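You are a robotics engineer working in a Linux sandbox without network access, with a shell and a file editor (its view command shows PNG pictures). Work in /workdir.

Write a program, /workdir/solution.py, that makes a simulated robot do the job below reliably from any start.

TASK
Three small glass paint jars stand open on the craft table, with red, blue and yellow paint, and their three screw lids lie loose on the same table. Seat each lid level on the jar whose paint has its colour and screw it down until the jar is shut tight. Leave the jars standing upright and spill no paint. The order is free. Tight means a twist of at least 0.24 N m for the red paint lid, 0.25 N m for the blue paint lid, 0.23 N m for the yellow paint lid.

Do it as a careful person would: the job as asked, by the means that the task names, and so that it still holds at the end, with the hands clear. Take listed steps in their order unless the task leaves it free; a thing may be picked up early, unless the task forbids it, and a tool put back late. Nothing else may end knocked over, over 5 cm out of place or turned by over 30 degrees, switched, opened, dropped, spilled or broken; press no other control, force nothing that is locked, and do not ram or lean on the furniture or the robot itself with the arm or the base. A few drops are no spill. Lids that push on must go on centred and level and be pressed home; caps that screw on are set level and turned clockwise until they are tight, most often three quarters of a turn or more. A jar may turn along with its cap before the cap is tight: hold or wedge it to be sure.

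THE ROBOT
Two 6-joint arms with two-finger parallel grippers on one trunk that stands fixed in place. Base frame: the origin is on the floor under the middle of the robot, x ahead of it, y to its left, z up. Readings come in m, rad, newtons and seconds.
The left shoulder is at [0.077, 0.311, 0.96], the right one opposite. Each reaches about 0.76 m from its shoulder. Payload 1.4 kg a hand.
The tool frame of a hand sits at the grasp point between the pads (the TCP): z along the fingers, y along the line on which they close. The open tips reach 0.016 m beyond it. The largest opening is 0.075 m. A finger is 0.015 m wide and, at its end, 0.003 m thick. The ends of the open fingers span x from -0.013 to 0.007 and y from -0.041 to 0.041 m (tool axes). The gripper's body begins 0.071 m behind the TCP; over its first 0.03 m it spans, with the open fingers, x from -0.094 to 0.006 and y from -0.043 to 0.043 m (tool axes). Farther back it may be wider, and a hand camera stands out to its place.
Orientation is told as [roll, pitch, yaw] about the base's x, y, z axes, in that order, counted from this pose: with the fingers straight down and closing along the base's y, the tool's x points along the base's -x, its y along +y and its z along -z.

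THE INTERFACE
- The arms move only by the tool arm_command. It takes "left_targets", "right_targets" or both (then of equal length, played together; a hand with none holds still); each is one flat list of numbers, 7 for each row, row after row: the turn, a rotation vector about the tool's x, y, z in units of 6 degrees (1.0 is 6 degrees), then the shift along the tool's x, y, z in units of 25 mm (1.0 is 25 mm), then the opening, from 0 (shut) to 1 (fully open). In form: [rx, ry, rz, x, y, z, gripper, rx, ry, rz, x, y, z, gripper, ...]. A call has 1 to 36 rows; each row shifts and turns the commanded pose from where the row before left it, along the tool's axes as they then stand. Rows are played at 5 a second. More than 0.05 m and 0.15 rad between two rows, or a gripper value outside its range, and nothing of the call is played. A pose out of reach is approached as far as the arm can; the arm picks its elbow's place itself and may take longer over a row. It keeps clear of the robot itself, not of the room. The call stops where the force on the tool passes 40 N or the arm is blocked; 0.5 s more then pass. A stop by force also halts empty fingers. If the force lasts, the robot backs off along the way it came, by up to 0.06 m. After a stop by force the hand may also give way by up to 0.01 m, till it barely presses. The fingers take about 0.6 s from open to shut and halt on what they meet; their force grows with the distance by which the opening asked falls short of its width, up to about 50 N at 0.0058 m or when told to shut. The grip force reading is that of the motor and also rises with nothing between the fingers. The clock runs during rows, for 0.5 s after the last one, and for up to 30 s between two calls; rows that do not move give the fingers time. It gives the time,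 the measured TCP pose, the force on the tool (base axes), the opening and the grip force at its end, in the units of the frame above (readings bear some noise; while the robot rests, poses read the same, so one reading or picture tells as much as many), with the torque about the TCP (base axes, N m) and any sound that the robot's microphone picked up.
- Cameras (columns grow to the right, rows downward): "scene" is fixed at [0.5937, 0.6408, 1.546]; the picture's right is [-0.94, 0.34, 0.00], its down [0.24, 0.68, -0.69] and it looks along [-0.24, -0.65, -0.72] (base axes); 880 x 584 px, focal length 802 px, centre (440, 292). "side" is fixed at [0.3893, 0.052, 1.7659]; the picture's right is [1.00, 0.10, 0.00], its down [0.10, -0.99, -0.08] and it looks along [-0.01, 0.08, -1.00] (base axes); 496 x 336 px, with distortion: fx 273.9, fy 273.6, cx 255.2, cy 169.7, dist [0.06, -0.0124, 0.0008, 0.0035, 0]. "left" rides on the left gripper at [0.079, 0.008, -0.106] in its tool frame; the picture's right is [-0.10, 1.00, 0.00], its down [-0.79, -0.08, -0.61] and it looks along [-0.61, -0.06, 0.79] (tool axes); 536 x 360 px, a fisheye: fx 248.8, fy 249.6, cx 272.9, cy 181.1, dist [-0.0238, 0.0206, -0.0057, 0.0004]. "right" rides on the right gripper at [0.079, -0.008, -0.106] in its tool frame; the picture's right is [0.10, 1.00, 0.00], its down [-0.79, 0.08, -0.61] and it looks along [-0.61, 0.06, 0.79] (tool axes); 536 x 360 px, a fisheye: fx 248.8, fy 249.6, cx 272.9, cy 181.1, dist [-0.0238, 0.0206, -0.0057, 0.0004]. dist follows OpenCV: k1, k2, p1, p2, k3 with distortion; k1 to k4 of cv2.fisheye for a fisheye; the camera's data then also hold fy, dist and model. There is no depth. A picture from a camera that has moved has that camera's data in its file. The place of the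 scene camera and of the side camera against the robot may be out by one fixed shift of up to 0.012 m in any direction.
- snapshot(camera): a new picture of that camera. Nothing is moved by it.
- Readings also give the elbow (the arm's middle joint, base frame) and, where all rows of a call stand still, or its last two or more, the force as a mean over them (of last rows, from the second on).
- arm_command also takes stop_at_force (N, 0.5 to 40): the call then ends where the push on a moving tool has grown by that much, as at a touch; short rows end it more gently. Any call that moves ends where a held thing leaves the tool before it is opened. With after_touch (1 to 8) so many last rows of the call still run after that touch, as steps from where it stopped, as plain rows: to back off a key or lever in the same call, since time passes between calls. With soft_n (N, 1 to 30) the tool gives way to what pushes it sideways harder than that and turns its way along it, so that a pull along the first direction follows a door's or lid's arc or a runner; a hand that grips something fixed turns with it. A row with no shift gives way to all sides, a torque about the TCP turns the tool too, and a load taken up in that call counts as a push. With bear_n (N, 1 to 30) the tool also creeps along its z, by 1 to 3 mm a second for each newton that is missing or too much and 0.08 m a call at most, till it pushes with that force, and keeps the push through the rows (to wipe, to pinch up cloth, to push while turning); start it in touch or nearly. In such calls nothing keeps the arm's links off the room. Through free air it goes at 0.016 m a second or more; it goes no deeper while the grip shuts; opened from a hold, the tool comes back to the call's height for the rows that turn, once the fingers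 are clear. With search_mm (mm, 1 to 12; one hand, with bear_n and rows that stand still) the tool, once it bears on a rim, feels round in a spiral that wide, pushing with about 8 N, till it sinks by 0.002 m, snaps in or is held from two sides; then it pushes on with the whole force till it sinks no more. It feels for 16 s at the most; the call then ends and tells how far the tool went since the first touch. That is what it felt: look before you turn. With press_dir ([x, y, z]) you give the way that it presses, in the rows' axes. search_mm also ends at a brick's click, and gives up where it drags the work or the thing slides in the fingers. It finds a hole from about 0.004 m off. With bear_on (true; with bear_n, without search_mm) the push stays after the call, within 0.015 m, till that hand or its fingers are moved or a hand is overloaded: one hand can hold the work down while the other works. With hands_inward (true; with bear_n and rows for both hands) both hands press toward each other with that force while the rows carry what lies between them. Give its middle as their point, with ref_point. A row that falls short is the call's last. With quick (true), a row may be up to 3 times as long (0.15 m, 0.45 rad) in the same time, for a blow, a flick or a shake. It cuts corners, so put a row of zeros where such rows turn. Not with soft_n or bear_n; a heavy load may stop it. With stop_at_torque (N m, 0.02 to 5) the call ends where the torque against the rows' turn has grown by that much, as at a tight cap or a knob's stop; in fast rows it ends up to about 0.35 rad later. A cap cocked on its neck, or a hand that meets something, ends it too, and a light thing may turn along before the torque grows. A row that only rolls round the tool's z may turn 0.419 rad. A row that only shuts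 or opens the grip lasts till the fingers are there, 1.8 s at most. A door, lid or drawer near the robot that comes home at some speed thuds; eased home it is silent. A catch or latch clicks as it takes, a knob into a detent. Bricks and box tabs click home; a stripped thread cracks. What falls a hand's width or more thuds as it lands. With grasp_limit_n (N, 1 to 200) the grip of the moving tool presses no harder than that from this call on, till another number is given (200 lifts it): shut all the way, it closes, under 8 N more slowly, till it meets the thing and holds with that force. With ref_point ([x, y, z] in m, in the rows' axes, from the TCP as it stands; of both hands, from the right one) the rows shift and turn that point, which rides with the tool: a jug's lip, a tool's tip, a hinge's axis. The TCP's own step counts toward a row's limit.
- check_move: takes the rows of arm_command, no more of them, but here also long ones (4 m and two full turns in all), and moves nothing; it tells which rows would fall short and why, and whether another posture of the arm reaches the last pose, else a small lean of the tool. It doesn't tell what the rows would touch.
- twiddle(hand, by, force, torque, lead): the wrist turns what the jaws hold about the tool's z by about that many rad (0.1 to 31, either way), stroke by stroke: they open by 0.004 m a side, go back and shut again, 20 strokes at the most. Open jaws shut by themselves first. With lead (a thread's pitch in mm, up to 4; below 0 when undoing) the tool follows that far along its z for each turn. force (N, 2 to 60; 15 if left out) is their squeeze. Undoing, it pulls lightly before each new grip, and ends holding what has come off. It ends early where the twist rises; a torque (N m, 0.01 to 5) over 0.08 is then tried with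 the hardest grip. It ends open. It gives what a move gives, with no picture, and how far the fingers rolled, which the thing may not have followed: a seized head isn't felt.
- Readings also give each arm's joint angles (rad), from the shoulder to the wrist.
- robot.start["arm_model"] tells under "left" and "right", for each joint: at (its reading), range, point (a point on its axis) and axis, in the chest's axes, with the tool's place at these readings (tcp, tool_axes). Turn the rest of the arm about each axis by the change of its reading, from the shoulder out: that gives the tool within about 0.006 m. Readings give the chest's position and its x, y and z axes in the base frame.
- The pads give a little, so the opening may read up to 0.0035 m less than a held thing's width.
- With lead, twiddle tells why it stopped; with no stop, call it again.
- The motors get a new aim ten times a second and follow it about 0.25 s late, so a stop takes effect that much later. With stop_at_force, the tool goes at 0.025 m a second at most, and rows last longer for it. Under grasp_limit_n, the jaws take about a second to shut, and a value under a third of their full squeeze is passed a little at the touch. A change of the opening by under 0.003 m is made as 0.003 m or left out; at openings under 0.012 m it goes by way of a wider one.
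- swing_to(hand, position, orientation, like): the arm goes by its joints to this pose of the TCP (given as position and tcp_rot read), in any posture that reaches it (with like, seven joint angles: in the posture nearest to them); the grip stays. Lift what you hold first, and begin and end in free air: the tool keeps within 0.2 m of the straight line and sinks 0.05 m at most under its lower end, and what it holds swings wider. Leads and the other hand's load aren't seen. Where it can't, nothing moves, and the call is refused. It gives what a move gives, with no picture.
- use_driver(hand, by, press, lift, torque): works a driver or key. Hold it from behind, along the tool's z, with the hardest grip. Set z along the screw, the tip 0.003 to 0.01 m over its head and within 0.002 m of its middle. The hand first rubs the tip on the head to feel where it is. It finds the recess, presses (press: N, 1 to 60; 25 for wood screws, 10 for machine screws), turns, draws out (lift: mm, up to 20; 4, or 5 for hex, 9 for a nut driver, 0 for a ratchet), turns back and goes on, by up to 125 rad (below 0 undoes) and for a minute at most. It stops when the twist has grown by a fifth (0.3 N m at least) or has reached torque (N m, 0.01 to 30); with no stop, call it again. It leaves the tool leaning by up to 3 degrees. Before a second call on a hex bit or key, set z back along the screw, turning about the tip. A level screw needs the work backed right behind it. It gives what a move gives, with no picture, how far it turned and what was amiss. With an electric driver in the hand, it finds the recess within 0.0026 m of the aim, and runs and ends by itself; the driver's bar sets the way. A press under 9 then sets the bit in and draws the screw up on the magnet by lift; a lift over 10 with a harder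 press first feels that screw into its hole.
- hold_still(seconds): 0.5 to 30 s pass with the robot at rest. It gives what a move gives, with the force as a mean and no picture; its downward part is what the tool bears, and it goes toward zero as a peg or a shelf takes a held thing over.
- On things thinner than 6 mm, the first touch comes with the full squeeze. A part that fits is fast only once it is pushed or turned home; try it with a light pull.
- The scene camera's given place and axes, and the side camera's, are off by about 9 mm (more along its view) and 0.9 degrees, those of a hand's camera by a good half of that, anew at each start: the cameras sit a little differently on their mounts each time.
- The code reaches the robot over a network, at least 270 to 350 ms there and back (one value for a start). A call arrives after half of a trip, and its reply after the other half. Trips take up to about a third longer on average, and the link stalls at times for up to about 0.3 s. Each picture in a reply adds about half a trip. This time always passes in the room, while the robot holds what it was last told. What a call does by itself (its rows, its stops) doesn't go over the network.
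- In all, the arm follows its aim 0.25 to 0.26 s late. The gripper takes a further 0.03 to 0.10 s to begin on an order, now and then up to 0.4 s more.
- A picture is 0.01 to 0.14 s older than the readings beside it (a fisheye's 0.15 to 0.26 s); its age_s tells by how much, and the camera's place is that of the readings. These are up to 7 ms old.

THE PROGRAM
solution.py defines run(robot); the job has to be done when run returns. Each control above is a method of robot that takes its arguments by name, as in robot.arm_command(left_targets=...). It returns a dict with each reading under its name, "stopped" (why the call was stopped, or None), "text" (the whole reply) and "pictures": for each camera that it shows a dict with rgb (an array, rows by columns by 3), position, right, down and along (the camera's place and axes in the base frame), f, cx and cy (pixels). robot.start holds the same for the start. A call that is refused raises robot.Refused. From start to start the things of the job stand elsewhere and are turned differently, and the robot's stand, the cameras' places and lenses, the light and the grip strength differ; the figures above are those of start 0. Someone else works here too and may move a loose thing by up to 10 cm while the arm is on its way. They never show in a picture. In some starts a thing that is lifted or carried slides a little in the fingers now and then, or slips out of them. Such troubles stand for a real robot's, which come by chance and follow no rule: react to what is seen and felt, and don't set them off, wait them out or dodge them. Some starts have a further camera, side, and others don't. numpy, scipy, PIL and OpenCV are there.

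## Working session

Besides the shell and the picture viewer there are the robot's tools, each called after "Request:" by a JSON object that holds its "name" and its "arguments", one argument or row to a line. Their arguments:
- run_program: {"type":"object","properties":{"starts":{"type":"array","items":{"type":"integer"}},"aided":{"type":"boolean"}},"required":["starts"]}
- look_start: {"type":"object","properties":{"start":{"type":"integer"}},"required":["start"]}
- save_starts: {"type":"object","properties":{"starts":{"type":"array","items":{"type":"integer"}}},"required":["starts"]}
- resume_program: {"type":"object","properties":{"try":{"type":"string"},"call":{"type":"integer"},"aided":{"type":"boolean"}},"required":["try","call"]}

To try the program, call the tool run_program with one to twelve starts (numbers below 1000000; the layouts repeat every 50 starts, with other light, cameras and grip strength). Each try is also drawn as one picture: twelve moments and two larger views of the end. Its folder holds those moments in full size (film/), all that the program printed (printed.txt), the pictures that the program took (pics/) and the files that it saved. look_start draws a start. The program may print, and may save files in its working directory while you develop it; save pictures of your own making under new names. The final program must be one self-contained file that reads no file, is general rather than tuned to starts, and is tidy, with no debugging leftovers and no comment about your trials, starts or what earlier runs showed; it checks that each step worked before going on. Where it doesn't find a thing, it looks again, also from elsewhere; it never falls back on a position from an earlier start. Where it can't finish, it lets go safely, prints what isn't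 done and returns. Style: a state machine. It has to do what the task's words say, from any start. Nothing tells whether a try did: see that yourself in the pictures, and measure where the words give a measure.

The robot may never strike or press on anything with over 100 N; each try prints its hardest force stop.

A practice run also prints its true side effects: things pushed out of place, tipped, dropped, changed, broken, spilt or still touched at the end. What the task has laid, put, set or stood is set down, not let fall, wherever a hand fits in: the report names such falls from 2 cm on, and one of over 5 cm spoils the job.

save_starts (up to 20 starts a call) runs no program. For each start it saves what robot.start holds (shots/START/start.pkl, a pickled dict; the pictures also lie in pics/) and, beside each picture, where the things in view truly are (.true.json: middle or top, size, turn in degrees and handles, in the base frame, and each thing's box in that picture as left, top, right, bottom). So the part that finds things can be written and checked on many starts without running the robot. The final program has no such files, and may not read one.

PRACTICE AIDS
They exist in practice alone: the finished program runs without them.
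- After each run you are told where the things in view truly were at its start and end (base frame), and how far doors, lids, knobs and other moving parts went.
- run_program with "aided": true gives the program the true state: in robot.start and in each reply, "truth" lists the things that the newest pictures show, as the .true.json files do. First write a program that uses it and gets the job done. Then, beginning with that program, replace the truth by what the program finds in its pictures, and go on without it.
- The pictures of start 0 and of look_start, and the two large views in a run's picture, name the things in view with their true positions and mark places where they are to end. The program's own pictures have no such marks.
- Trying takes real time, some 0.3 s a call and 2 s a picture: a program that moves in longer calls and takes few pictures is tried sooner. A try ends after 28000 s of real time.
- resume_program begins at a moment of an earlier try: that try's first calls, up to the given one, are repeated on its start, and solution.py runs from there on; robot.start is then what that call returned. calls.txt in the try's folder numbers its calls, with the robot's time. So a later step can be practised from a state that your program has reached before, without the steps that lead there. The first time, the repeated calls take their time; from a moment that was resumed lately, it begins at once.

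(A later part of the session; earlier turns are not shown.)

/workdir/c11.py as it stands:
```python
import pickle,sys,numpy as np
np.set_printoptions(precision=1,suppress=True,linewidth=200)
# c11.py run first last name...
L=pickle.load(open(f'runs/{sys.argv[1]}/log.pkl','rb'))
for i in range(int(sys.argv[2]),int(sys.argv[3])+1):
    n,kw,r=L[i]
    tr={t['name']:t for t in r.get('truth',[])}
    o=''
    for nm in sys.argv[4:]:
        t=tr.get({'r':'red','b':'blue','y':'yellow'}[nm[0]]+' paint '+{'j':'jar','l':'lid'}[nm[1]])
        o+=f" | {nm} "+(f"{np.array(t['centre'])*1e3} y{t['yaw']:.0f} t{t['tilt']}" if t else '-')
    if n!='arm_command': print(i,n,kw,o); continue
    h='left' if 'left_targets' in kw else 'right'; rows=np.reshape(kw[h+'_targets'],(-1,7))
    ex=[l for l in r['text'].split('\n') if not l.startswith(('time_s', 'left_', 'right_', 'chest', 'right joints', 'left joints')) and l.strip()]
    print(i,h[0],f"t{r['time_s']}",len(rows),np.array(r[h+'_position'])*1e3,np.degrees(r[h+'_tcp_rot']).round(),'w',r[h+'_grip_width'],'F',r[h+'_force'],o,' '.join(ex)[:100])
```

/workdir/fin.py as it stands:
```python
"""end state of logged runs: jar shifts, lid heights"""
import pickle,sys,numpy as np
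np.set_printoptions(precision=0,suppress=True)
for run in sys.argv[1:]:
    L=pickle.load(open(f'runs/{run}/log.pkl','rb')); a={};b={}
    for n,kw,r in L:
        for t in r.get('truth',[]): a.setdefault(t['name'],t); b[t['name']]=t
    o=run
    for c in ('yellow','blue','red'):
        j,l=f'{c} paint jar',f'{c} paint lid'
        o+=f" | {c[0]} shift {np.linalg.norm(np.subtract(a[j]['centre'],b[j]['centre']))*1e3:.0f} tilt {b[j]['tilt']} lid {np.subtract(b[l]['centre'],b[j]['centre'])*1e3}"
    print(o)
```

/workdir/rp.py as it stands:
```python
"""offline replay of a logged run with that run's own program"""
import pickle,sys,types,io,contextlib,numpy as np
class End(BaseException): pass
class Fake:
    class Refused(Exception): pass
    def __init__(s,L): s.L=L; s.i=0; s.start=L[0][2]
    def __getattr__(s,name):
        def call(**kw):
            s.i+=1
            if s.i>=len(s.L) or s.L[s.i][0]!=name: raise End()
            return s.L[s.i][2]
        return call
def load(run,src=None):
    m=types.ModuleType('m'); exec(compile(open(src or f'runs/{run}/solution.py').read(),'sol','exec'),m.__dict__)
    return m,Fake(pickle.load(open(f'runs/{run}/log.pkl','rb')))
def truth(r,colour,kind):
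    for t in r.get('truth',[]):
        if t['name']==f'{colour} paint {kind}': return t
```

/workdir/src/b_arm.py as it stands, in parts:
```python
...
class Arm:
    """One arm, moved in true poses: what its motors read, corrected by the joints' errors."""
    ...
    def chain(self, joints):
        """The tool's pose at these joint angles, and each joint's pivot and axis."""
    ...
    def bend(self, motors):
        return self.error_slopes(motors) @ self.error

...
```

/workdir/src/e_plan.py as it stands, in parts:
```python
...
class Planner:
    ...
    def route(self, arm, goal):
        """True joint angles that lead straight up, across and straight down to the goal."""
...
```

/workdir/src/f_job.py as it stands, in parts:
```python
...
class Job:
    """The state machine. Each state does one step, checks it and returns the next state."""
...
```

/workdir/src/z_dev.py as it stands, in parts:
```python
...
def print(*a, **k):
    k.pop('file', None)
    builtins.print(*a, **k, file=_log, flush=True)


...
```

Request:
{"name": "run_program", "arguments": {
  "starts": [30,0,13,14,15,16,17,18,19,20,21,22],
  "aided": true
}}

```text
start 30: the program ran to its end; ended at 681 s after 342 calls; force stops 0; side effects: none; picture: runs/022_start30/film.png
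truly, at the start (base frame, m): red paint jar middle [0.538, 0.055, 0.794], turned -32.0 degrees; blue paint jar middle [0.449, -0.056, 0.794], turned 90.0 degrees; yellow paint jar middle [0.377, -0.008, 0.794], turned 7.0 degrees; yellow paint lid middle [0.51, -0.21, 0.767], turned -90.0 degrees; blue paint lid middle [0.46, 0.02, 0.767], turned -90.0 degrees; red paint lid middle [0.47, 0.17, 0.767], turned -90.0 degrees
truly, at the end (base frame, m): red paint jar middle [0.539, 0.054, 0.794], turned -36.0 degrees; blue paint jar middle [0.449, -0.041, 0.794], turned 86.0 degrees; yellow paint jar middle [0.38, -0.008, 0.794], turned 6.0 degrees
truly, parts that move: stapler top turns from -9 (shut) to -140 (open) degrees: -8.9 at the start, -8.9 to -8.9 on the way, -8.9 at the end
tight 3 troubles {}

start 0: the program ran to its end; ended at 618 s after 310 calls; force stops 0; side effects: none; picture: runs/022_start0/film.png
truly, at the start (base frame, m): red paint jar middle [0.559, 0.23, 0.794], turned -33.0 degrees; blue paint jar middle [0.539, -0.087, 0.794], turned -106.0 degrees; yellow paint jar middle [0.403, -0.156, 0.794], turned -85.0 degrees; blue paint lid middle [0.46, 0.02, 0.767], turned -90.0 degrees; yellow paint lid middle [0.51, -0.21, 0.767], turned -90.0 degrees; red paint lid middle [0.47, 0.17, 0.767], turned -90.0 degrees
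truly, at the end (base frame, m): red paint jar middle [0.561, 0.227, 0.794], turned -34.0 degrees; blue paint jar middle [0.539, -0.084, 0.794], turned -106.0 degrees; yellow paint jar middle [0.404, -0.159, 0.794], turned -86.0 degrees; yellow paint lid middle [0.404, -0.159, 0.824], turned 10.0 degrees; red paint lid middle [0.561, 0.227, 0.824], turned 9.0 degrees
truly, parts that move: stapler top turns from -9 (shut) to -140 (open) degrees: -8.9 at the start, -8.9 to -8.9 on the way, -8.9 at the end
tight 3 troubles {}

start 13: the program ran to its end; ended at 672 s after 344 calls; force stops 1, the hardest at 40 N; side effects: none; picture: runs/022_start13/film.png
truly, at the start (base frame, m): red paint jar middle [0.551, 0.154, 0.794], turned -93.0 degrees; blue paint jar middle [0.574, -0.028, 0.794], turned 129.0 degrees; yellow paint jar middle [0.391, -0.156, 0.794], turned -135.0 degrees; blue paint lid middle [0.46, 0.02, 0.767], turned -90.0 degrees; yellow paint lid middle [0.51, -0.21, 0.767], turned -90.0 degrees; red paint lid middle [0.47, 0.17, 0.767], turned -90.0 degrees
truly, at the end (base frame, m): red paint jar middle [0.549, 0.158, 0.794], turned -93.0 degrees; blue paint jar middle [0.573, -0.028, 0.794], turned 148.0 degrees; yellow paint jar middle [0.391, -0.155, 0.794], turned -135.0 degrees; yellow paint lid middle [0.391, -0.155, 0.824], turned 11.0 degrees; red paint lid middle [0.549, 0.158, 0.824], turned 48.0 degrees
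truly, parts that move: stapler top turns from -9 (shut) to -140 (open) degrees: -8.9 at the start, -8.9 to -8.9 on the way, -8.9 at the end; staple magazine turns from -7 (shut) to 2 (open) degrees: -6.6 at the start, -6.6 to -6.6 on the way, -6.6 at the end
tight 3 troubles {'blue': 1, 'red': 3}

start 14: the program ran to its end; ended at 633 s after 311 calls; force stops 0; side effects: none; picture: runs/022_start14/film.png
truly, at the start (base frame, m): red paint jar middle [0.555, -0.011, 0.794], turned -94.0 degrees; blue paint jar middle [0.543, -0.108, 0.794], turned -13.0 degrees; yellow paint jar middle [0.395, -0.117, 0.794], turned 64.0 degrees; blue paint lid middle [0.46, 0.02, 0.767], turned -90.0 degrees; yellow paint lid middle [0.51, -0.21, 0.767], turned -90.0 degrees; red paint lid middle [0.47, 0.17, 0.767], turned -90.0 degrees
truly, at the end (base frame, m): red paint jar middle [0.552, -0.008, 0.794], turned -78.0 degrees; blue paint jar middle [0.545, -0.106, 0.794], turned -12.0 degrees; yellow paint jar middle [0.395, -0.12, 0.794], turned 64.0 degrees; yellow paint lid middle [0.395, -0.12, 0.824], turned 33.0 degrees
truly, parts that move: pupil of eye two turns from 0 (shut) to 360 (open) degrees: 0 at the start, 0 to 0 on the way, 0 at the end
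tight 3 troubles {}

start 15: the program ran to its end; ended at 649 s after 347 calls; force stops 0; side effects: none; picture: runs/022_start15/film.png
truly, at the start (base frame, m): red paint jar middle [0.462, 0.094, 0.794], turned -14.0 degrees; blue paint jar middle [0.614, 0.056, 0.794], turned 23.0 degrees; yellow paint jar middle [0.439, -0.146, 0.794], turned -26.0 degrees; red paint lid middle [0.52, 0.17, 0.767], turned -90.0 degrees; blue paint lid middle [0.51, 0.02, 0.767], turned -90.0 degrees; yellow paint lid middle [0.56, -0.21, 0.767], turned -90.0 degrees
truly, at the end (base frame, m): red paint jar middle [0.46, 0.092, 0.794], turned -15.0 degrees; blue paint jar middle [0.617, 0.056, 0.794], turned 1.0 degrees; yellow paint jar middle [0.437, -0.15, 0.794], turned -26.0 degrees; yellow paint lid middle [0.437, -0.15, 0.824], turned 12.0 degrees; red paint lid middle [0.46, 0.092, 0.824], turned -23.0 degrees
truly, parts that move: stapler top turns from -9 (shut) to -140 (open) degrees: -8.9 at the start, -8.9 to -8.9 on the way, -8.9 at the end
tight 3 troubles {'blue': 2, 'red': 1}

start 16: the program ran to its end; ended at 668 s after 339 calls; force stops 0; side effects: none; picture: runs/022_start16/film.png
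truly, at the start (base frame, m): red paint jar middle [0.513, 0.186, 0.794], turned -179.0 degrees; blue paint jar middle [0.491, 0.009, 0.794], turned -155.0 degrees; yellow paint jar middle [0.383, -0.147, 0.794], turned 139.0 degrees; yellow paint lid middle [0.46, -0.21, 0.767], turned -90.0 degrees; blue paint lid middle [0.41, 0.02, 0.767], turned -90.0 degrees; red paint lid middle [0.42, 0.17, 0.767], turned -90.0 degrees; small paper ring middle [0.691, -0.067, 0.781], its own corners [[0.697, -0.095, 0.762], [0.684, -0.093, 0.76], [0.689, -0.039, 0.76], [0.702, -0.04, 0.762]], 34% lying open
truly, at the end (base frame, m): red paint jar middle [0.513, 0.184, 0.794], turned 180.0 degrees; blue paint jar middle [0.494, 0.012, 0.794], turned -147.0 degrees; yellow paint jar middle [0.385, -0.149, 0.794], turned 139.0 degrees; yellow paint lid middle [0.385, -0.149, 0.824], turned 18.0 degrees; paper beak middle [0.585, -0.465, 0.761], its own corners [[0.574, -0.451, 0.761], [0.581, -0.482, 0.761], [0.596, -0.479, 0.761], [0.589, -0.448, 0.761]], 100% lying open; red paint lid middle [0.513, 0.184, 0.824], turned 19.0 degrees; paper tail middle [0.59, -0.55, 0.761], its own corners [[0.581, -0.521, 0.761], [0.577, -0.569, 0.762], [0.583, -0.572, 0.762], [0.618, -0.538, 0.761]], 100% lying open
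truly, parts that move: stapler top turns from -9 (shut) to -140 (open) degrees: -8.9 at the start, -8.9 to -8.9 on the way, -8.9 at the end
tight 3 troubles {'blue': 1, 'red': 2}

start 17: the program ran to its end; ended at 627 s after 318 calls; force stops 0; side effects: none; picture: runs/022_start17/film.png
truly, at the start (base frame, m): red paint jar middle [0.62, 0.157, 0.794], turned -41.0 degrees; blue paint jar middle [0.6, -0.11, 0.794], turned -75.0 degrees; yellow paint jar middle [0.455, -0.11, 0.794], turned -43.0 degrees; blue paint lid middle [0.51, 0.02, 0.767], turned -90.0 degrees; yellow paint lid middle [0.56, -0.21, 0.767], turned -90.0 degrees; red paint lid middle [0.52, 0.17, 0.767], turned -90.0 degrees
truly, at the end (base frame, m): red paint jar middle [0.625, 0.159, 0.794], turned -43.0 degrees; blue paint jar middle [0.602, -0.109, 0.794], turned -79.0 degrees; yellow paint jar middle [0.426, -0.112, 0.794], turned -42.0 degrees; yellow paint lid middle [0.426, -0.112, 0.824], turned 33.0 degrees
truly, parts that move: stapler top turns from -9 (shut) to -140 (open) degrees: -8.9 at the start, -8.9 to -8.9 on the way, -8.9 at the end
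tight 3 troubles {}

start 18: the program ran to its end; ended at 632 s after 336 calls; force stops 0; side effects: none; picture: runs/022_start18/film.png
truly, at the start (base frame, m): red paint jar middle [0.569, 0.03, 0.794], turned 21.0 degrees; blue paint jar middle [0.433, -0.124, 0.794], turned 144.0 degrees; yellow paint jar middle [0.352, -0.02, 0.794], turned -4.0 degrees; blue paint lid middle [0.46, -0.03, 0.767], turned -90.0 degrees; yellow paint lid middle [0.51, -0.26, 0.767], turned -90.0 degrees; red paint lid middle [0.47, 0.12, 0.767], turned -90.0 degrees
truly, at the end (base frame, m): red paint jar middle [0.572, 0.026, 0.794], turned 9.0 degrees; blue paint jar middle [0.434, -0.125, 0.794], turned 144.0 degrees; yellow paint jar middle [0.358, -0.022, 0.794], turned -7.0 degrees; blue paint lid middle [0.434, -0.125, 0.824], turned -8.0 degrees
truly, parts that move: pupil of eye two turns from 0 (shut) to 360 (open) degrees: 0 at the start, 0 to 0 on the way, 0 at the end
tight 3 troubles {}

start 19: the program ran to its end; ended at 668 s after 347 calls; force stops 0; side effects: none; picture: runs/022_start19/film.png
truly, at the start (base frame, m): red paint jar middle [0.542, 0.091, 0.794], turned -177.0 degrees; blue paint jar middle [0.556, -0.045, 0.794], turned 134.0 degrees; yellow paint jar middle [0.384, -0.025, 0.794], turned 25.0 degrees; blue paint lid middle [0.46, -0.03, 0.767], turned -90.0 degrees; yellow paint lid middle [0.51, -0.26, 0.767], turned -90.0 degrees; red paint lid middle [0.47, 0.12, 0.767], turned -90.0 degrees
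truly, at the end (base frame, m): red paint jar middle [0.543, 0.093, 0.794], turned -174.0 degrees; blue paint jar middle [0.553, -0.048, 0.794], turned 132.0 degrees; yellow paint jar middle [0.386, -0.028, 0.794], turned 25.0 degrees
truly, parts that move: stapler top turns from -9 (shut) to -140 (open) degrees: -8.9 at the start, -8.9 to -8.9 on the way, -8.9 at the end; staple magazine turns from -7 (shut) to 2 (open) degrees: -6.6 at the start, -6.6 to -6.6 on the way, -6.6 at the end
tight 3 troubles {}

start 20: the program ran to its end; ended at 652 s after 332 calls; force stops 0; side effects: none; picture: runs/022_start20/film.png
truly, at the start (base frame, m): red paint jar middle [0.496, 0.041, 0.794], turned 36.0 degrees; blue paint jar middle [0.503, -0.162, 0.794], turned 73.0 degrees; yellow paint jar middle [0.416, -0.198, 0.794], turned -139.0 degrees; yellow paint lid middle [0.51, -0.26, 0.767], turned -90.0 degrees; blue paint lid middle [0.46, -0.03, 0.767], turned -90.0 degrees; red paint lid middle [0.47, 0.12, 0.767], turned -90.0 degrees
truly, at the end (base frame, m): red paint jar middle [0.489, 0.048, 0.794], turned 20.0 degrees; blue paint jar middle [0.501, -0.164, 0.794], turned 70.0 degrees; yellow paint jar middle [0.414, -0.198, 0.794], turned -139.0 degrees; yellow paint lid middle [0.414, -0.198, 0.824], turned 55.0 degrees; blue paint lid middle [0.501, -0.164, 0.824], turned -41.0 degrees
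truly, parts that move: stapler top turns from -9 (shut) to -140 (open) degrees: -8.9 at the start, -8.9 to -8.9 on the way, -8.9 at the end; staple magazine turns from -7 (shut) to 2 (open) degrees: -6.6 at the start, -6.6 to -6.6 on the way, -6.6 at the end
tight 3 troubles {}

start 21: the program ran to its end; ended at 647 s after 339 calls; force stops 0; side effects: none; picture: runs/022_start21/film.png
truly, at the start (base frame, m): red paint jar middle [0.542, 0.167, 0.794], turned 45.0 degrees; blue paint jar middle [0.573, -0.077, 0.794], turned 95.0 degrees; yellow paint jar middle [0.381, 0.055, 0.794], turned 172.0 degrees; blue paint lid middle [0.46, 0.02, 0.767], turned -90.0 degrees; yellow paint lid middle [0.51, -0.21, 0.767], turned -90.0 degrees; red paint lid middle [0.47, 0.17, 0.767], turned -90.0 degrees
truly, at the end (base frame, m): red paint jar middle [0.546, 0.167, 0.794], turned 44.0 degrees; blue paint jar middle [0.573, -0.077, 0.794], turned 89.0 degrees; yellow paint jar middle [0.381, 0.057, 0.794], turned 171.0 degrees; yellow paint lid middle [0.381, 0.057, 0.824], turned 36.0 degrees; red paint lid middle [0.546, 0.167, 0.824], turned 3.0 degrees
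truly, parts that move: stapler top turns from -9 (shut) to -140 (open) degrees: -8.9 at the start, -8.9 to -8.9 on the way, -8.9 at the end
tight 3 troubles {}

start 22: the program ran to its end; ended at 741 s after 391 calls; force stops 0; side effects: none; picture: runs/022_start22/film.png
truly, at the start (base frame, m): red paint jar middle [0.455, 0.14, 0.794], turned -87.0 degrees; blue paint jar middle [0.514, 0.044, 0.794], turned -143.0 degrees; yellow paint jar middle [0.333, -0.017, 0.794], turned -4.0 degrees; red paint lid middle [0.42, 0.22, 0.767], turned -90.0 degrees; blue paint lid middle [0.41, 0.07, 0.767], turned -90.0 degrees; yellow paint lid middle [0.46, -0.16, 0.767], turned -90.0 degrees
truly, at the end (base frame, m): red paint jar middle [0.457, 0.14, 0.794], turned -88.0 degrees; blue paint jar middle [0.516, 0.045, 0.794], turned -143.0 degrees; yellow paint jar middle [0.332, -0.021, 0.794], turned -6.0 degrees; red paint lid middle [0.457, 0.14, 0.824], turned -9.0 degrees; paper beak middle [0.585, -0.415, 0.761], its own corners [[0.574, -0.401, 0.761], [0.581, -0.432, 0.761], [0.596, -0.429, 0.761], [0.589, -0.398, 0.761]], 100% lying open; paper tail middle [0.59, -0.5, 0.761], its own corners [[0.581, -0.471, 0.761], [0.577, -0.519, 0.762], [0.583, -0.522, 0.762], [0.618, -0.488, 0.761]], 100% lying open
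truly, parts that move: stapler top turns from -9 (shut) to -140 (open) degrees: -8.9 at the start, -8.9 to -8.9 on the way, -8.9 at the end; staple magazine turns from -7 (shut) to 2 (open) degrees: -6.6 at the start, -6.6 to -6.6 on the way, -6.6 at the end
tight 3 troubles {'red': 1}
```

```bash
cd /workdir; cat > sm.sh <<'E'
#!/bin/bash
R=$(ls runs | grep ^$1); python3 fin.py $R; python3 ev.py $R | grep -v "slide .* jar\|googly" | awk '!/slide .* lid/ || /\[ *-?[0-9]+\. +-?[0-9]+\. +-([6-9]|[0-9][0-9])\./ || /[0-9][0-9]\. /'
for r in $R; do echo $r; grep -n -v "^\[\|^   \|^left\|^right\|^Done\|^troubles" runs/$r/dev.txt; grep "^   #" runs/$r/dev.txt | grep -v "meet the robot's body; short by 0.00\|can't take that pose from this posture; short by 0.0 m" | cut -c1-200; done
E
chmod +x sm.sh; ./sm.sh 022
```

```text
022_start0 | y shift 3 tilt 0 lid [ 0.  0. 30.] | b shift 3 tilt 0 lid [ 0.  0. 30.] | r shift 4 tilt 0 lid [ 0.  0. 30.]
022_start13 | y shift 1 tilt 0 lid [ 0.  0. 30.] | b shift 1 tilt 0 lid [ 0.  0. 30.] | r shift 4 tilt 0 lid [ 0.  0. 30.]
022_start14 | y shift 3 tilt 0 lid [ 0.  0. 30.] | b shift 3 tilt 0 lid [ 0.  0. 30.] | r shift 4 tilt 0 lid [ 0.  0. 30.]
022_start15 | y shift 4 tilt 0 lid [ 0.  0. 30.] | b shift 3 tilt 0 lid [ 0.  0. 30.] | r shift 3 tilt 0 lid [ 0.  0. 30.]
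022_start16 | y shift 3 tilt 0 lid [ 0.  0. 30.] | b shift 4 tilt 0 lid [ 0.  0. 30.] | r shift 2 tilt 0 lid [ 0.  0. 30.]
022_start17 | y shift 29 tilt 0 lid [ 0.  0. 30.] | b shift 2 tilt 0 lid [ 0.  0. 30.] | r shift 5 tilt 0 lid [ 0.  0. 30.]
022_start18 | y shift 6 tilt 0 lid [ 0.  0. 30.] | b shift 1 tilt 0 lid [ 0.  0. 30.] | r shift 5 tilt 0 lid [ 0.  0. 30.]
022_start19 | y shift 4 tilt 0 lid [ 0.  0. 30.] | b shift 4 tilt 0 lid [ 0.  0. 30.] | r shift 2 tilt 0 lid [ 0.  0. 30.]
022_start20 | y shift 2 tilt 0 lid [ 0.  0. 30.] | b shift 3 tilt 0 lid [ 0.  0. 30.] | r shift 10 tilt 0 lid [ 0.  0. 30.]
022_start21 | y shift 2 tilt 0 lid [ 0.  0. 30.] | b shift 0 tilt 0 lid [ 0.  0. 30.] | r shift 4 tilt 0 lid [ 0.  0. 30.]
022_start22 | y shift 4 tilt 0 lid [ 0.  0. 30.] | b shift 2 tilt 0 lid [ 0.  0. 30.] | r shift 2 tilt 0 lid [ 0.  0. 30.]
022_start30 | y shift 3 tilt 0 lid [ 0.  0. 30.] | b shift 15 tilt 0 lid [ 0.  0. 30.] | r shift 1 tilt 0 lid [ 0.  0. 30.]
== 022_start0
== 022_start13
  #259 slide red paint lid [ 0.  6. -6.] w0.0426 z0.874 t22
== 022_start14
== 022_start15
== 022_start16
  #43 slide yellow paint lid [-5.  0. -7.] w0.0424 z0.875 t22
== 022_start17
== 022_start18
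== 022_start19
== 022_start20
== 022_start21
== 022_start22
== 022_start30
022_start0
022_start13
56:move_jar: the blue jar is no longer where it was
61:move_jar: the blue jar is no longer where it was
90:move_jar: the red jar cannot be made out
94:search: the left arm was stopped: stopped in row 3 (left hand): the force on the tool passed its limit at 40 N (the readings are from after the stop); the commanded pose is now the measured one
   #338 stops so far: 1, the hardest at 40 N | stopped in row 3 (left hand): the force on the tool passed its limit at 40 N (the readings are from after the stop); the commanded pose is now the measur
   #339 stops so far: 1, the hardest at 40 N
   #340 stops so far: 1, the hardest at 40 N
   #341 stops so far: 1, the hardest at 40 N
   #342 stops so far: 1, the hardest at 40 N
   #344 stops so far: 1, the hardest at 40 N
022_start14
022_start15
63:move_jar: the left arm was stopped: stopped in row 7 (left hand): the held thing left the tool; the commanded pose is now the measured one
72:move_jar: the blue jar cannot be made out
79:move_jar: the blue jar is no longer where it was
   #50 right hand out of reach, approached as far as the arm can: row 1 (row 1: joint 4 at its end (1 is at the shoulder); short by 0.007 m and 0.035 rad)
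   #57 right hand out of reach, approached as far as the arm can: row 1 (row 1: joint 4 at its end (1 is at the shoulder); short by 0.019 m and 0.017 rad)
   #59 right hand out of reach, approached as far as the arm can: row 1 (row 1: joint 4 at its end (1 is at the shoulder); short by 0.011 m and 0.052 rad)
   #64 right hand out of reach, approached as far as the arm can: row 1 (row 1: joint 4 at its end (1 is at the shoulder); short by 0.022 m and 0.035 rad)
   #66 right hand out of reach, approached as far as the arm can: row 1 (row 1: joint 4 at its end (1 is at the shoulder); short by 0.012 m and 0.035 rad)
   #73 right hand out of reach, approached as far as the arm can: row 1 (row 1: joint 4 at its end (1 is at the shoulder); short by 0.015 m and 0.017 rad)
   #75 right hand out of reach, approached as far as the arm can: row 1 (row 1: joint 4 at its end (1 is at the shoulder); short by 0.01 m and 0.052 rad)
   #79 right hand out of reach, approached as far as the arm can: row 1 (row 1: joint 4 at its end (1 is at the shoulder); short by 0.003 m and 0.017 rad)
   #82 right hand out of reach, approached as far as the arm can: row 1 (row 1: joint 4 at its end (1 is at the shoulder); short by 0.016 m and 0.07 rad)
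   #89 right hand out of reach, approached as far as the arm can: row 1 (row 1: joint 4 at its end (1 is at the shoulder); short by 0.008 m and 0.017 rad)
   #90 right hand out of reach, approached as far as the arm can: row 1 (row 1: joint 4 at its end (1 is at the shoulder); short by 0.007 m and 0.0 rad)
   #100 right hand out of reach, approached as far as the arm can: row 8 (row 8: joint 4 at its end (1 is at the shoulder); short by 0.004 m and 0.052 rad)
   #103 right hand out of reach, approached as far as the arm can: row 1 (row 1: joint 4 at its end (1 is at the shoulder); short by 0.007 m and 0.035 rad)
   #159 right hand out of reach, approached as far as the arm can: row 1 (row 1: joint 4 at its end (1 is at the shoulder); short by 0.011 m and 0.052 rad)
   #222 stopped in row 7 (left hand): the held thing left the tool; the commanded pose is now the measured one
   #223 right hand out of reach, approached as far as the arm can: row 1 (row 1: joint 4 at its end (1 is at the shoulder); short by 0.01 m and 0.035 rad)
022_start16
57:move_jar: the yellow jar is no longer where it was
62:move_jar: the yellow jar is no longer where it was
67:move_jar: the red jar is no longer where it was
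022_start17
022_start18
022_start19
022_start20
022_start21
022_start22
75:screw_lid: the red lid is not in the fingers
   #298 the right forearm leant on something, up to 8 N
   #328 the right forearm leant on something, up to 6 N
022_start30
```

```bash
cd /workdir; sed -n '50,66p;86,110p' runs/022_start13/dev.txt | cut -c1-260; python3 c11.py 022_start13 318 344 rj | cut -c1-200
```

```text
[400s #207] release_jar blue
   look#212 r top 756.4 edge 307 | bc [-18.5   5.5  -3.9] m0.08 v0.8 s0.94 | Tjar [380. 172. 794.] y159.0 t0 | Tlid [380. 172. 824.] y15.0 t0
[410s #212] return_jar blue
[410s #212] move_jar blue
   look#215 l top 757.1 edge 307 | bc [-21.9   6.1  -2.6] m0.05 v1.0 s1.00 | Tjar [380. 172. 794.] y159.0 t0 | Tlid [380. 172. 824.] y15.0 t0
   look#227 l top 757.0 edge 307 | bc [ 9.7 -1.  -2.9] m0.05 v1.0 s0.96 | Tjar [573. -28. 794.] y148.0 t0 | Tlid [573. -28. 824.] y4.0 t0
move_jar: the blue jar is no longer where it was
[445s #227] recover blue
[448s #229] bring_jar red
[448s #229] move_jar red
   look#231 l top 757.4 edge 306 | rl [-23.5  10.4  -3. ] m0.02 v0.8 s1.01 | rj [-23.6  13.2  -4.9] m0.12 v1.0 s0.99 | Tjar [551. 154. 794.] y-93.0 t0 | Tlid [470. 170. 767.] y-90.0 t0
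move_jar: the blue jar is no longer where it was
[453s #231] recover red
[456s #233] bring_jar red
[456s #233] move_jar red
   look#235 l top 757.1 edge 306 | rl [-18.4   7.2  -2.6] m0.02 v0.7 s1.02 | rj [-18.3   9.6  -2.1] m0.10 v1.0 s0.99 | Tjar [551. 154. 794.] y-93.0 t0 | Tlid [470. 170. 767.] y-90.0 t0
   look#248 l top 757.1 edge 306 | rl [-18.6   7.6  -1.9] m0.07 v1.0 s0.96 | rj [-20.3   4.3  -2.5] m0.11 v1.0 s1.01 | Tjar [367. 235. 794.] y-89.0 t0 | Tlid [470. 170. 767.] y-90.0 t0
[618s #321] return_jar red
[618s #321] move_jar red
   look#324 l top 757.7 edge 307 | rc [-21.9   4.8  -0.8] m0.05 v1.0 s0.99 | Tjar [375. 232. 794.] y-90.0 t0 | Tlid [375. 232. 824.] y52.0 t0
   look#335 l top 757.7 edge 307 | bc?  | rc?  | Tjar [549. 158. 794.] y-93.0 t0 | Tlid [549. 158. 824.] y48.0 t0
move_jar: the red jar cannot be made out
[649s #335] recover red
[653s #337] search red
   #338 stops so far: 1, the hardest at 40 N | stopped in row 3 (left hand): the force on the tool passed its limit at 40 N (the readings are from after the stop); the commanded pose is now the measured one
search: the left arm was stopped: stopped in row 3 (left hand): the force on the tool passed its limit at 40 N (the readings are from after the stop); the commanded pose is now the measured one
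[655s #338] recover red
   #339 stops so far: 1, the hardest at 40 N
   #340 stops so far: 1, the hardest at 40 N
[657s #340] search red
   #341 stops so far: 1, the hardest at 40 N
   #342 stops so far: 1, the hardest at 40 N
   look#343 r top 757.7 edge 307 | rc [-21.2   6.7  -3.6] m0.05 v1.0 s0.98 | Tjar [549. 158. 794.] y-93.0 t0 | Tlid [549. 158. 824.] y48.0 t0
[667s #343] finish red
   #344 stops so far: 1, the hardest at 40 N
Done: the yellow jar is shut tight.
Done: the blue jar is shut tight.
Done: the red jar is shut tight.
right [ 1.7 -0.9  0.3 -0.4  0.6 -3.2  0.1  0.   0.7] [ 5.2 -1.2 -3.8]
left [-1.9  0.  -0.1  4.2 -1.5 -1.5  0.1  0.1  0.8] [ 2.1 -1.5 -7.1]
troubles {'blue': 1, 'red': 3} cpu 39
318 l t614.2 18 [ 269.   424.1 1021. ] [ 4. -4. -1.] w 0.0568 F [-3.0, -0.6, -4.4]  | rj [375. 232. 794.] y-90 t0 
319 r t615.5 1 [361.7 226.7 773.9] [ 35. -83.  13.] w 0.0746 F [-1.5, -0.2, 2.4]  | rj [375. 232. 794.] y-90 t0 
320 r t618.2 9 [361.8 226.9 855.5] [ 35. -83.  13.] w 0.0746 F [1.3, 3.9, -2.5]  | rj [375. 232. 794.] y-90 t0 
321 snapshot {'camera': 'right'}  | rj [375. 232. 794.] y-90 t0
322 r t627.5 32 [ 246.3 -422.3 1020.6] [ 1. -0. -5.] w 0.0746 F [1.2, -0.2, -0.5]  | rj [375. 232. 794.] y-90 t0 
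323 l t630.4 10 [369.5 228.5 870.8] [ -0. -11.   3.] w 0.0719 F [-0.2, 0.5, 2.6]  | rj [375. 232. 794.] y-90 t0 
324 snapshot {'camera': 'left'}  | rj [375. 232. 794.] y-90 t0
325 l t632.2 1 [371.  226.8 854.8] [ -0. -11.   3.] w 0.0719 F [-3.4, 2.4, 2.2]  | rj [375. 232. 794.] y-90 t0 
326 l t634.5 7 [371.9 225.9 801.8] [ -0. -11.   3.] w 0.0719 F [-1.0, 1.5, 2.3]  | rj [375. 232. 794.] y-90 t0 
327 l t636.7 1 [372.3 225.  801.1] [ -0. -11.   3.] w 0.0512 F [-2.8, 0.4, 2.0]  | rj [375. 232. 794.] y-90 t0 
328 l t638.0 2 [368.6 226.  804.8] [  0. -10.   2.] w 0.0512 F [0.1, -0.5, -3.8]  | rj [370. 233. 796.] y-90 t1 
329 l t640.2 7 [428.8 215.7 805.9] [ -0. -11.   3.] w 0.0512 F [-8.4, 0.7, -0.5]  | rj [430. 221. 799.] y-89 t0 
330 l t642.5 7 [499.  183.5 808.2] [ -0. -11.   2.] w 0.0512 F [-3.2, 1.7, -1.3]  | rj [501. 192. 800.] y-90 t0 
331 l t644.7 6 [546.5 149.1 804.6] [  0. -10.  -1.] w 0.0512 F [-7.3, 2.8, -2.7]  | rj [545. 159. 795.] y-93 t1 
332 l t645.9 2 [550.3 146.7 803.8] [  0. -11.  -1.] w 0.0512 F [5.9, -1.9, -1.2]  | rj [549. 158. 794.] y-93 t1 
333 l t647.2 1 [551.9 146.3 805.8] [  0. -12.  -1.] w 0.0723 F [9.2, -1.9, -0.3]  | rj [549. 158. 794.] y-93 t0 
334 l t649.1 5 [576.8 137.5 888.8] [ -2. -19.  -0.] w 0.0723 F [-10.3, 4.5, -2.5]  | rj [549. 158. 794.] y-93 t0 
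335 snapshot {'camera': 'left'}  | rj [549. 158. 794.] y-93 t0
336 r t651.7 1 [ 246.4 -422.7 1021.4] [ 1. -0. -5.] w 0.0746 F [0.2, 1.0, 0.4]  | rj [549. 158. 794.] y-93 t0 
337 l t652.8 1 [571.5 141.1 854.8] [ -1. -15.  -1.] w 0.0723 F [-21.5, 6.9, -5.2]  | rj [549. 158. 794.] y-93 t0 
338 l t655.2 20 [566.8 144.4 863.7] [ -1. -15.  -1.] w 0.0723 F [3.1, -2.0, -2.0]  | rj [549. 158. 794.] y-93 t0 stops so far: 1, the hardest at 40 N stopped in row 3 (left hand): the force on the too
339 r t656.2 1 [ 246.4 -422.7 1021.4] [ 1. -0. -5.] w 0.0746 F [0.6, 0.6, -0.5]  | rj [549. 158. 794.] y-93 t0 stops so far: 1, the hardest at 40 N
340 l t657.2 1 [569.4 143.2 873.4] [ -1. -16.  -1.] w 0.0723 F [-34.5, 10.0, -9.7]  | rj [549. 158. 794.] y-93 t0 stops so far: 1, the hardest at 40 N
341 l t662.8 16 [ 268.8  424.8 1025.1] [ 3. -5. -1.] w 0.0723 F [4.2, 1.3, 3.5]  | rj [549. 158. 794.] y-93 t0 stops so far: 1, the hardest at 40 N
342 r t666.7 15 [ 487.4 -126.   976.7] [  2. -11.  15.] w 0.0746 F [-7.0, -2.9, -2.6]  | rj [549. 158. 794.] y-93 t0 stops so far: 1, the hardest at 40 N
343 snapshot {'camera': 'right'}  | rj [549. 158. 794.] y-93 t0
344 r t672.2 15 [ 244.7 -421.6 1024.5] [ 0.  1. -5.] w 0.0746 F [3.2, -0.6, 2.6]  | rj [549. 158. 794.] y-93 t0 stops so far: 1, the hardest at 40 N
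```

```bash
cd /workdir; cat > q3.py <<'E'
from rp import *
import builtins
run,a,b=sys.argv[1],int(sys.argv[2]),int(sys.argv[3])
m,f=load(run); job=m.Job(f); m.print=lambda *a,**k:None
np.set_printoptions(precision=3,suppress=True,linewidth=200)
op=m.Arm.play
def play(self,route,touching=False):
    a0=self.aim.copy()
    try: op(self,route,touching)
    finally:
      if a<=f.i<=b:
        want=route[-1]-self.bend(route[-1]-self.bend(route[-1]))
        builtins.print(f.i,self.name[0],'T' if touching else ' ','want',want,'got',self.motors,'missed',((want-self.motors)*1e3).round(),'aim-mot',((self.aim-self.motors)*1e3).round(),'dp',((self.chain(want)[0].p-self.read_pose.p)*1e3).round(1),'read',np.array(f.L[f.i][2][self.name+'_joint angles'])[self.MOVING])
    if f.i>b: raise End()
m.Arm.play=play
try: job.run()
except End: pass
for arm in job.arms: builtins.print(arm.limits.T)
E
python3 q3.py 022_start13 323 342
```

```text
323 l   want [0.216 0.246 1.975 0.741 1.618 0.264] got [0.215 0.249 1.973 0.741 1.618 0.272] missed [ 2. -4.  2. -0. -0. -7.] aim-mot [ 4.  7.  8. -6.  4. -1.] dp [-0.6 -0.1  0.5] read [0.215 0.25  1.97  0.742 1.618 0.271]
325 l   want [0.225 0.283 1.992 0.688 1.618 0.265] got [0.22  0.281 2.002 0.678 1.618 0.262] missed [  5.   3. -10.  10.  -0.   2.] aim-mot [ 6. 11. -0.  1.  4. -2.] dp [ 0.6 -1.8  1.6] read [0.22  0.281 2.    0.679 1.618 0.262]
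326 l   want [0.225 0.401 2.085 0.477 1.618 0.265] got [0.222 0.396 2.089 0.475 1.618 0.262] missed [ 3.  4. -4.  2. -0.  2.] aim-mot [ 4. 13.  4. -4.  4.  5.] dp [ 0.1 -1.  -0.6] read [0.222 0.396 2.087 0.476 1.618 0.262]
328 l   want [0.225 0.382 2.078 0.5   1.618 0.264] got [0.224 0.39  2.084 0.502 1.618 0.263] missed [ 0. -7. -6. -1.  0.  2.] aim-mot [  2. -15. -10.   5.   4.   4.] dp [ 3.6 -1.   3.3] read [0.225 0.389 2.084 0.501 1.618 0.264]
329 l   want [0.213 0.566 1.792 0.601 1.618 0.268] got [0.215 0.569 1.794 0.6   1.617 0.268] missed [-2. -3. -2.  1.  1. -1.] aim-mot [-4. 10. -8.  6.  4.  3.] dp [1.1 0.6 1.5] read [0.215 0.569 1.794 0.6   1.618 0.267]
330 l   want [0.252 0.826 1.33  0.8   1.619 0.271] got [0.251 0.83  1.327 0.802 1.621 0.275] missed [ 1. -4.  2. -2. -2. -4.] aim-mot [ 3. 11. -5.  4.  3.  1.] dp [ 0.1 -0.5  1.1] read [0.251 0.829 1.328 0.801 1.621 0.276]
331 l   want [0.297 1.124 0.762 1.068 1.619 0.273] got [0.293 1.14  0.756 1.079 1.617 0.27 ] missed [  4. -16.   6. -11.   2.   2.] aim-mot [ 0.  5. -3. -2. -3.  5.] dp [ 2.8 -2.8  6.3] read [0.293 1.138 0.757 1.079 1.618 0.271]
332 l T want [0.297 1.131 0.784 1.039 1.619 0.273] got [0.298 1.14  0.758 1.059 1.625 0.274] missed [ -1.  -9.  26. -20.  -6.  -1.] aim-mot [  2. -24.  33. -25.  -2.   2.] dp [-0.8 -0.5 -1.9] read [0.297 1.14  0.759 1.058 1.627 0.274]
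334 l   want [0.298 1.183 0.383 1.382 1.626 0.275] got [0.299 1.154 0.403 1.262 1.625 0.277] missed [ -2.  30. -20. 120.   0.  -3.] aim-mot [  1.  25. -16.  15.  -3.   0.] dp [-26.3   9.2 -12.3] read [0.298 1.159 0.393 1.267 1.625 0.276]
336 r   want [-0.51  -0.023  1.687  1.482  1.557 -0.422] got [-0.511 -0.023  1.683  1.483  1.559 -0.42 ] missed [ 1. -0.  3. -2. -1. -1.] aim-mot [ 2. -4. -4.  2. -3. -3.] dp [-0.1  0.4 -0.8] read [-0.511 -0.024  1.684  1.482  1.559 -0.421]
337 l   want [0.299 1.154 0.403 1.262 1.625 0.277] got [0.297 1.179 0.483 1.214 1.628 0.277] missed [  3. -25. -81.  48.  -3.   1.] aim-mot [  3.   5. -17.  16.  -4.   0.] dp [ 5.3 -3.6 34. ] read [0.297 1.18  0.48  1.216 1.627 0.276]
338 l   want [-0.44  -0.032  1.687  1.396  1.597 -0.449] got [0.294 1.165 0.473 1.251 1.628 0.271] missed [ -734. -1197.  1213.   146.   -31.  -719.] aim-mot [0. 0. 0. 0. 0. 0.] dp [-296.9  280.4  157. ] read [0.293 1.168 0.468 1.253 1.627 0.271]
339 r   want [-0.511 -0.023  1.683  1.483  1.559 -0.42 ] got [-0.511 -0.024  1.684  1.482  1.558 -0.421] missed [ 1.  2. -1.  1.  1.  1.] aim-mot [ 3. -3. -5.  3. -3. -2.] dp [-0. -0. -0.] read [-0.511 -0.024  1.684  1.482  1.559 -0.421]
340 l   want [0.294 1.254 0.235 1.399 1.628 0.271] got [0.294 1.134 0.499 1.23  1.626 0.273] missed [  -0.  120. -263.  169.    2.   -2.] aim-mot [ -0.  25. -16.  16.   1.  -1.] dp [-3.2  1.4  4.9] read [0.293 1.134 0.497 1.23  1.625 0.271]
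341 l   want [-0.44  -0.032  1.687  1.396  1.597 -0.449] got [-0.447 -0.04   1.676  1.408  1.588 -0.457] missed [  7.   8.  11. -11.   9.   8.] aim-mot [ 2. -3. 14. -2.  2.  2.] dp [ 1.1 -0.  -4.4] read [-0.447 -0.04   1.676  1.407  1.588 -0.457]
342 r   want [0.377 0.866 0.563 1.533 1.57  0.112] got [0.373 0.874 0.567 1.505 1.562 0.109] missed [ 3. -8. -4. 28.  7.  3.] aim-mot [ 5.  9. -9. -8.  9.  6.] dp [-6.2 -1.9  4.2] read [0.374 0.876 0.562 1.508 1.562 0.11 ]
[[-2.583 -1.536  0.035 -1.536  0.035 -2.059]
 [ 3.019  2.059  3.054  1.536  3.107  2.059]]
[[-2.583 -1.536  0.035 -1.536  0.035 -2.059]
 [ 3.019  2.059  3.054  1.536  3.107  2.059]]
```

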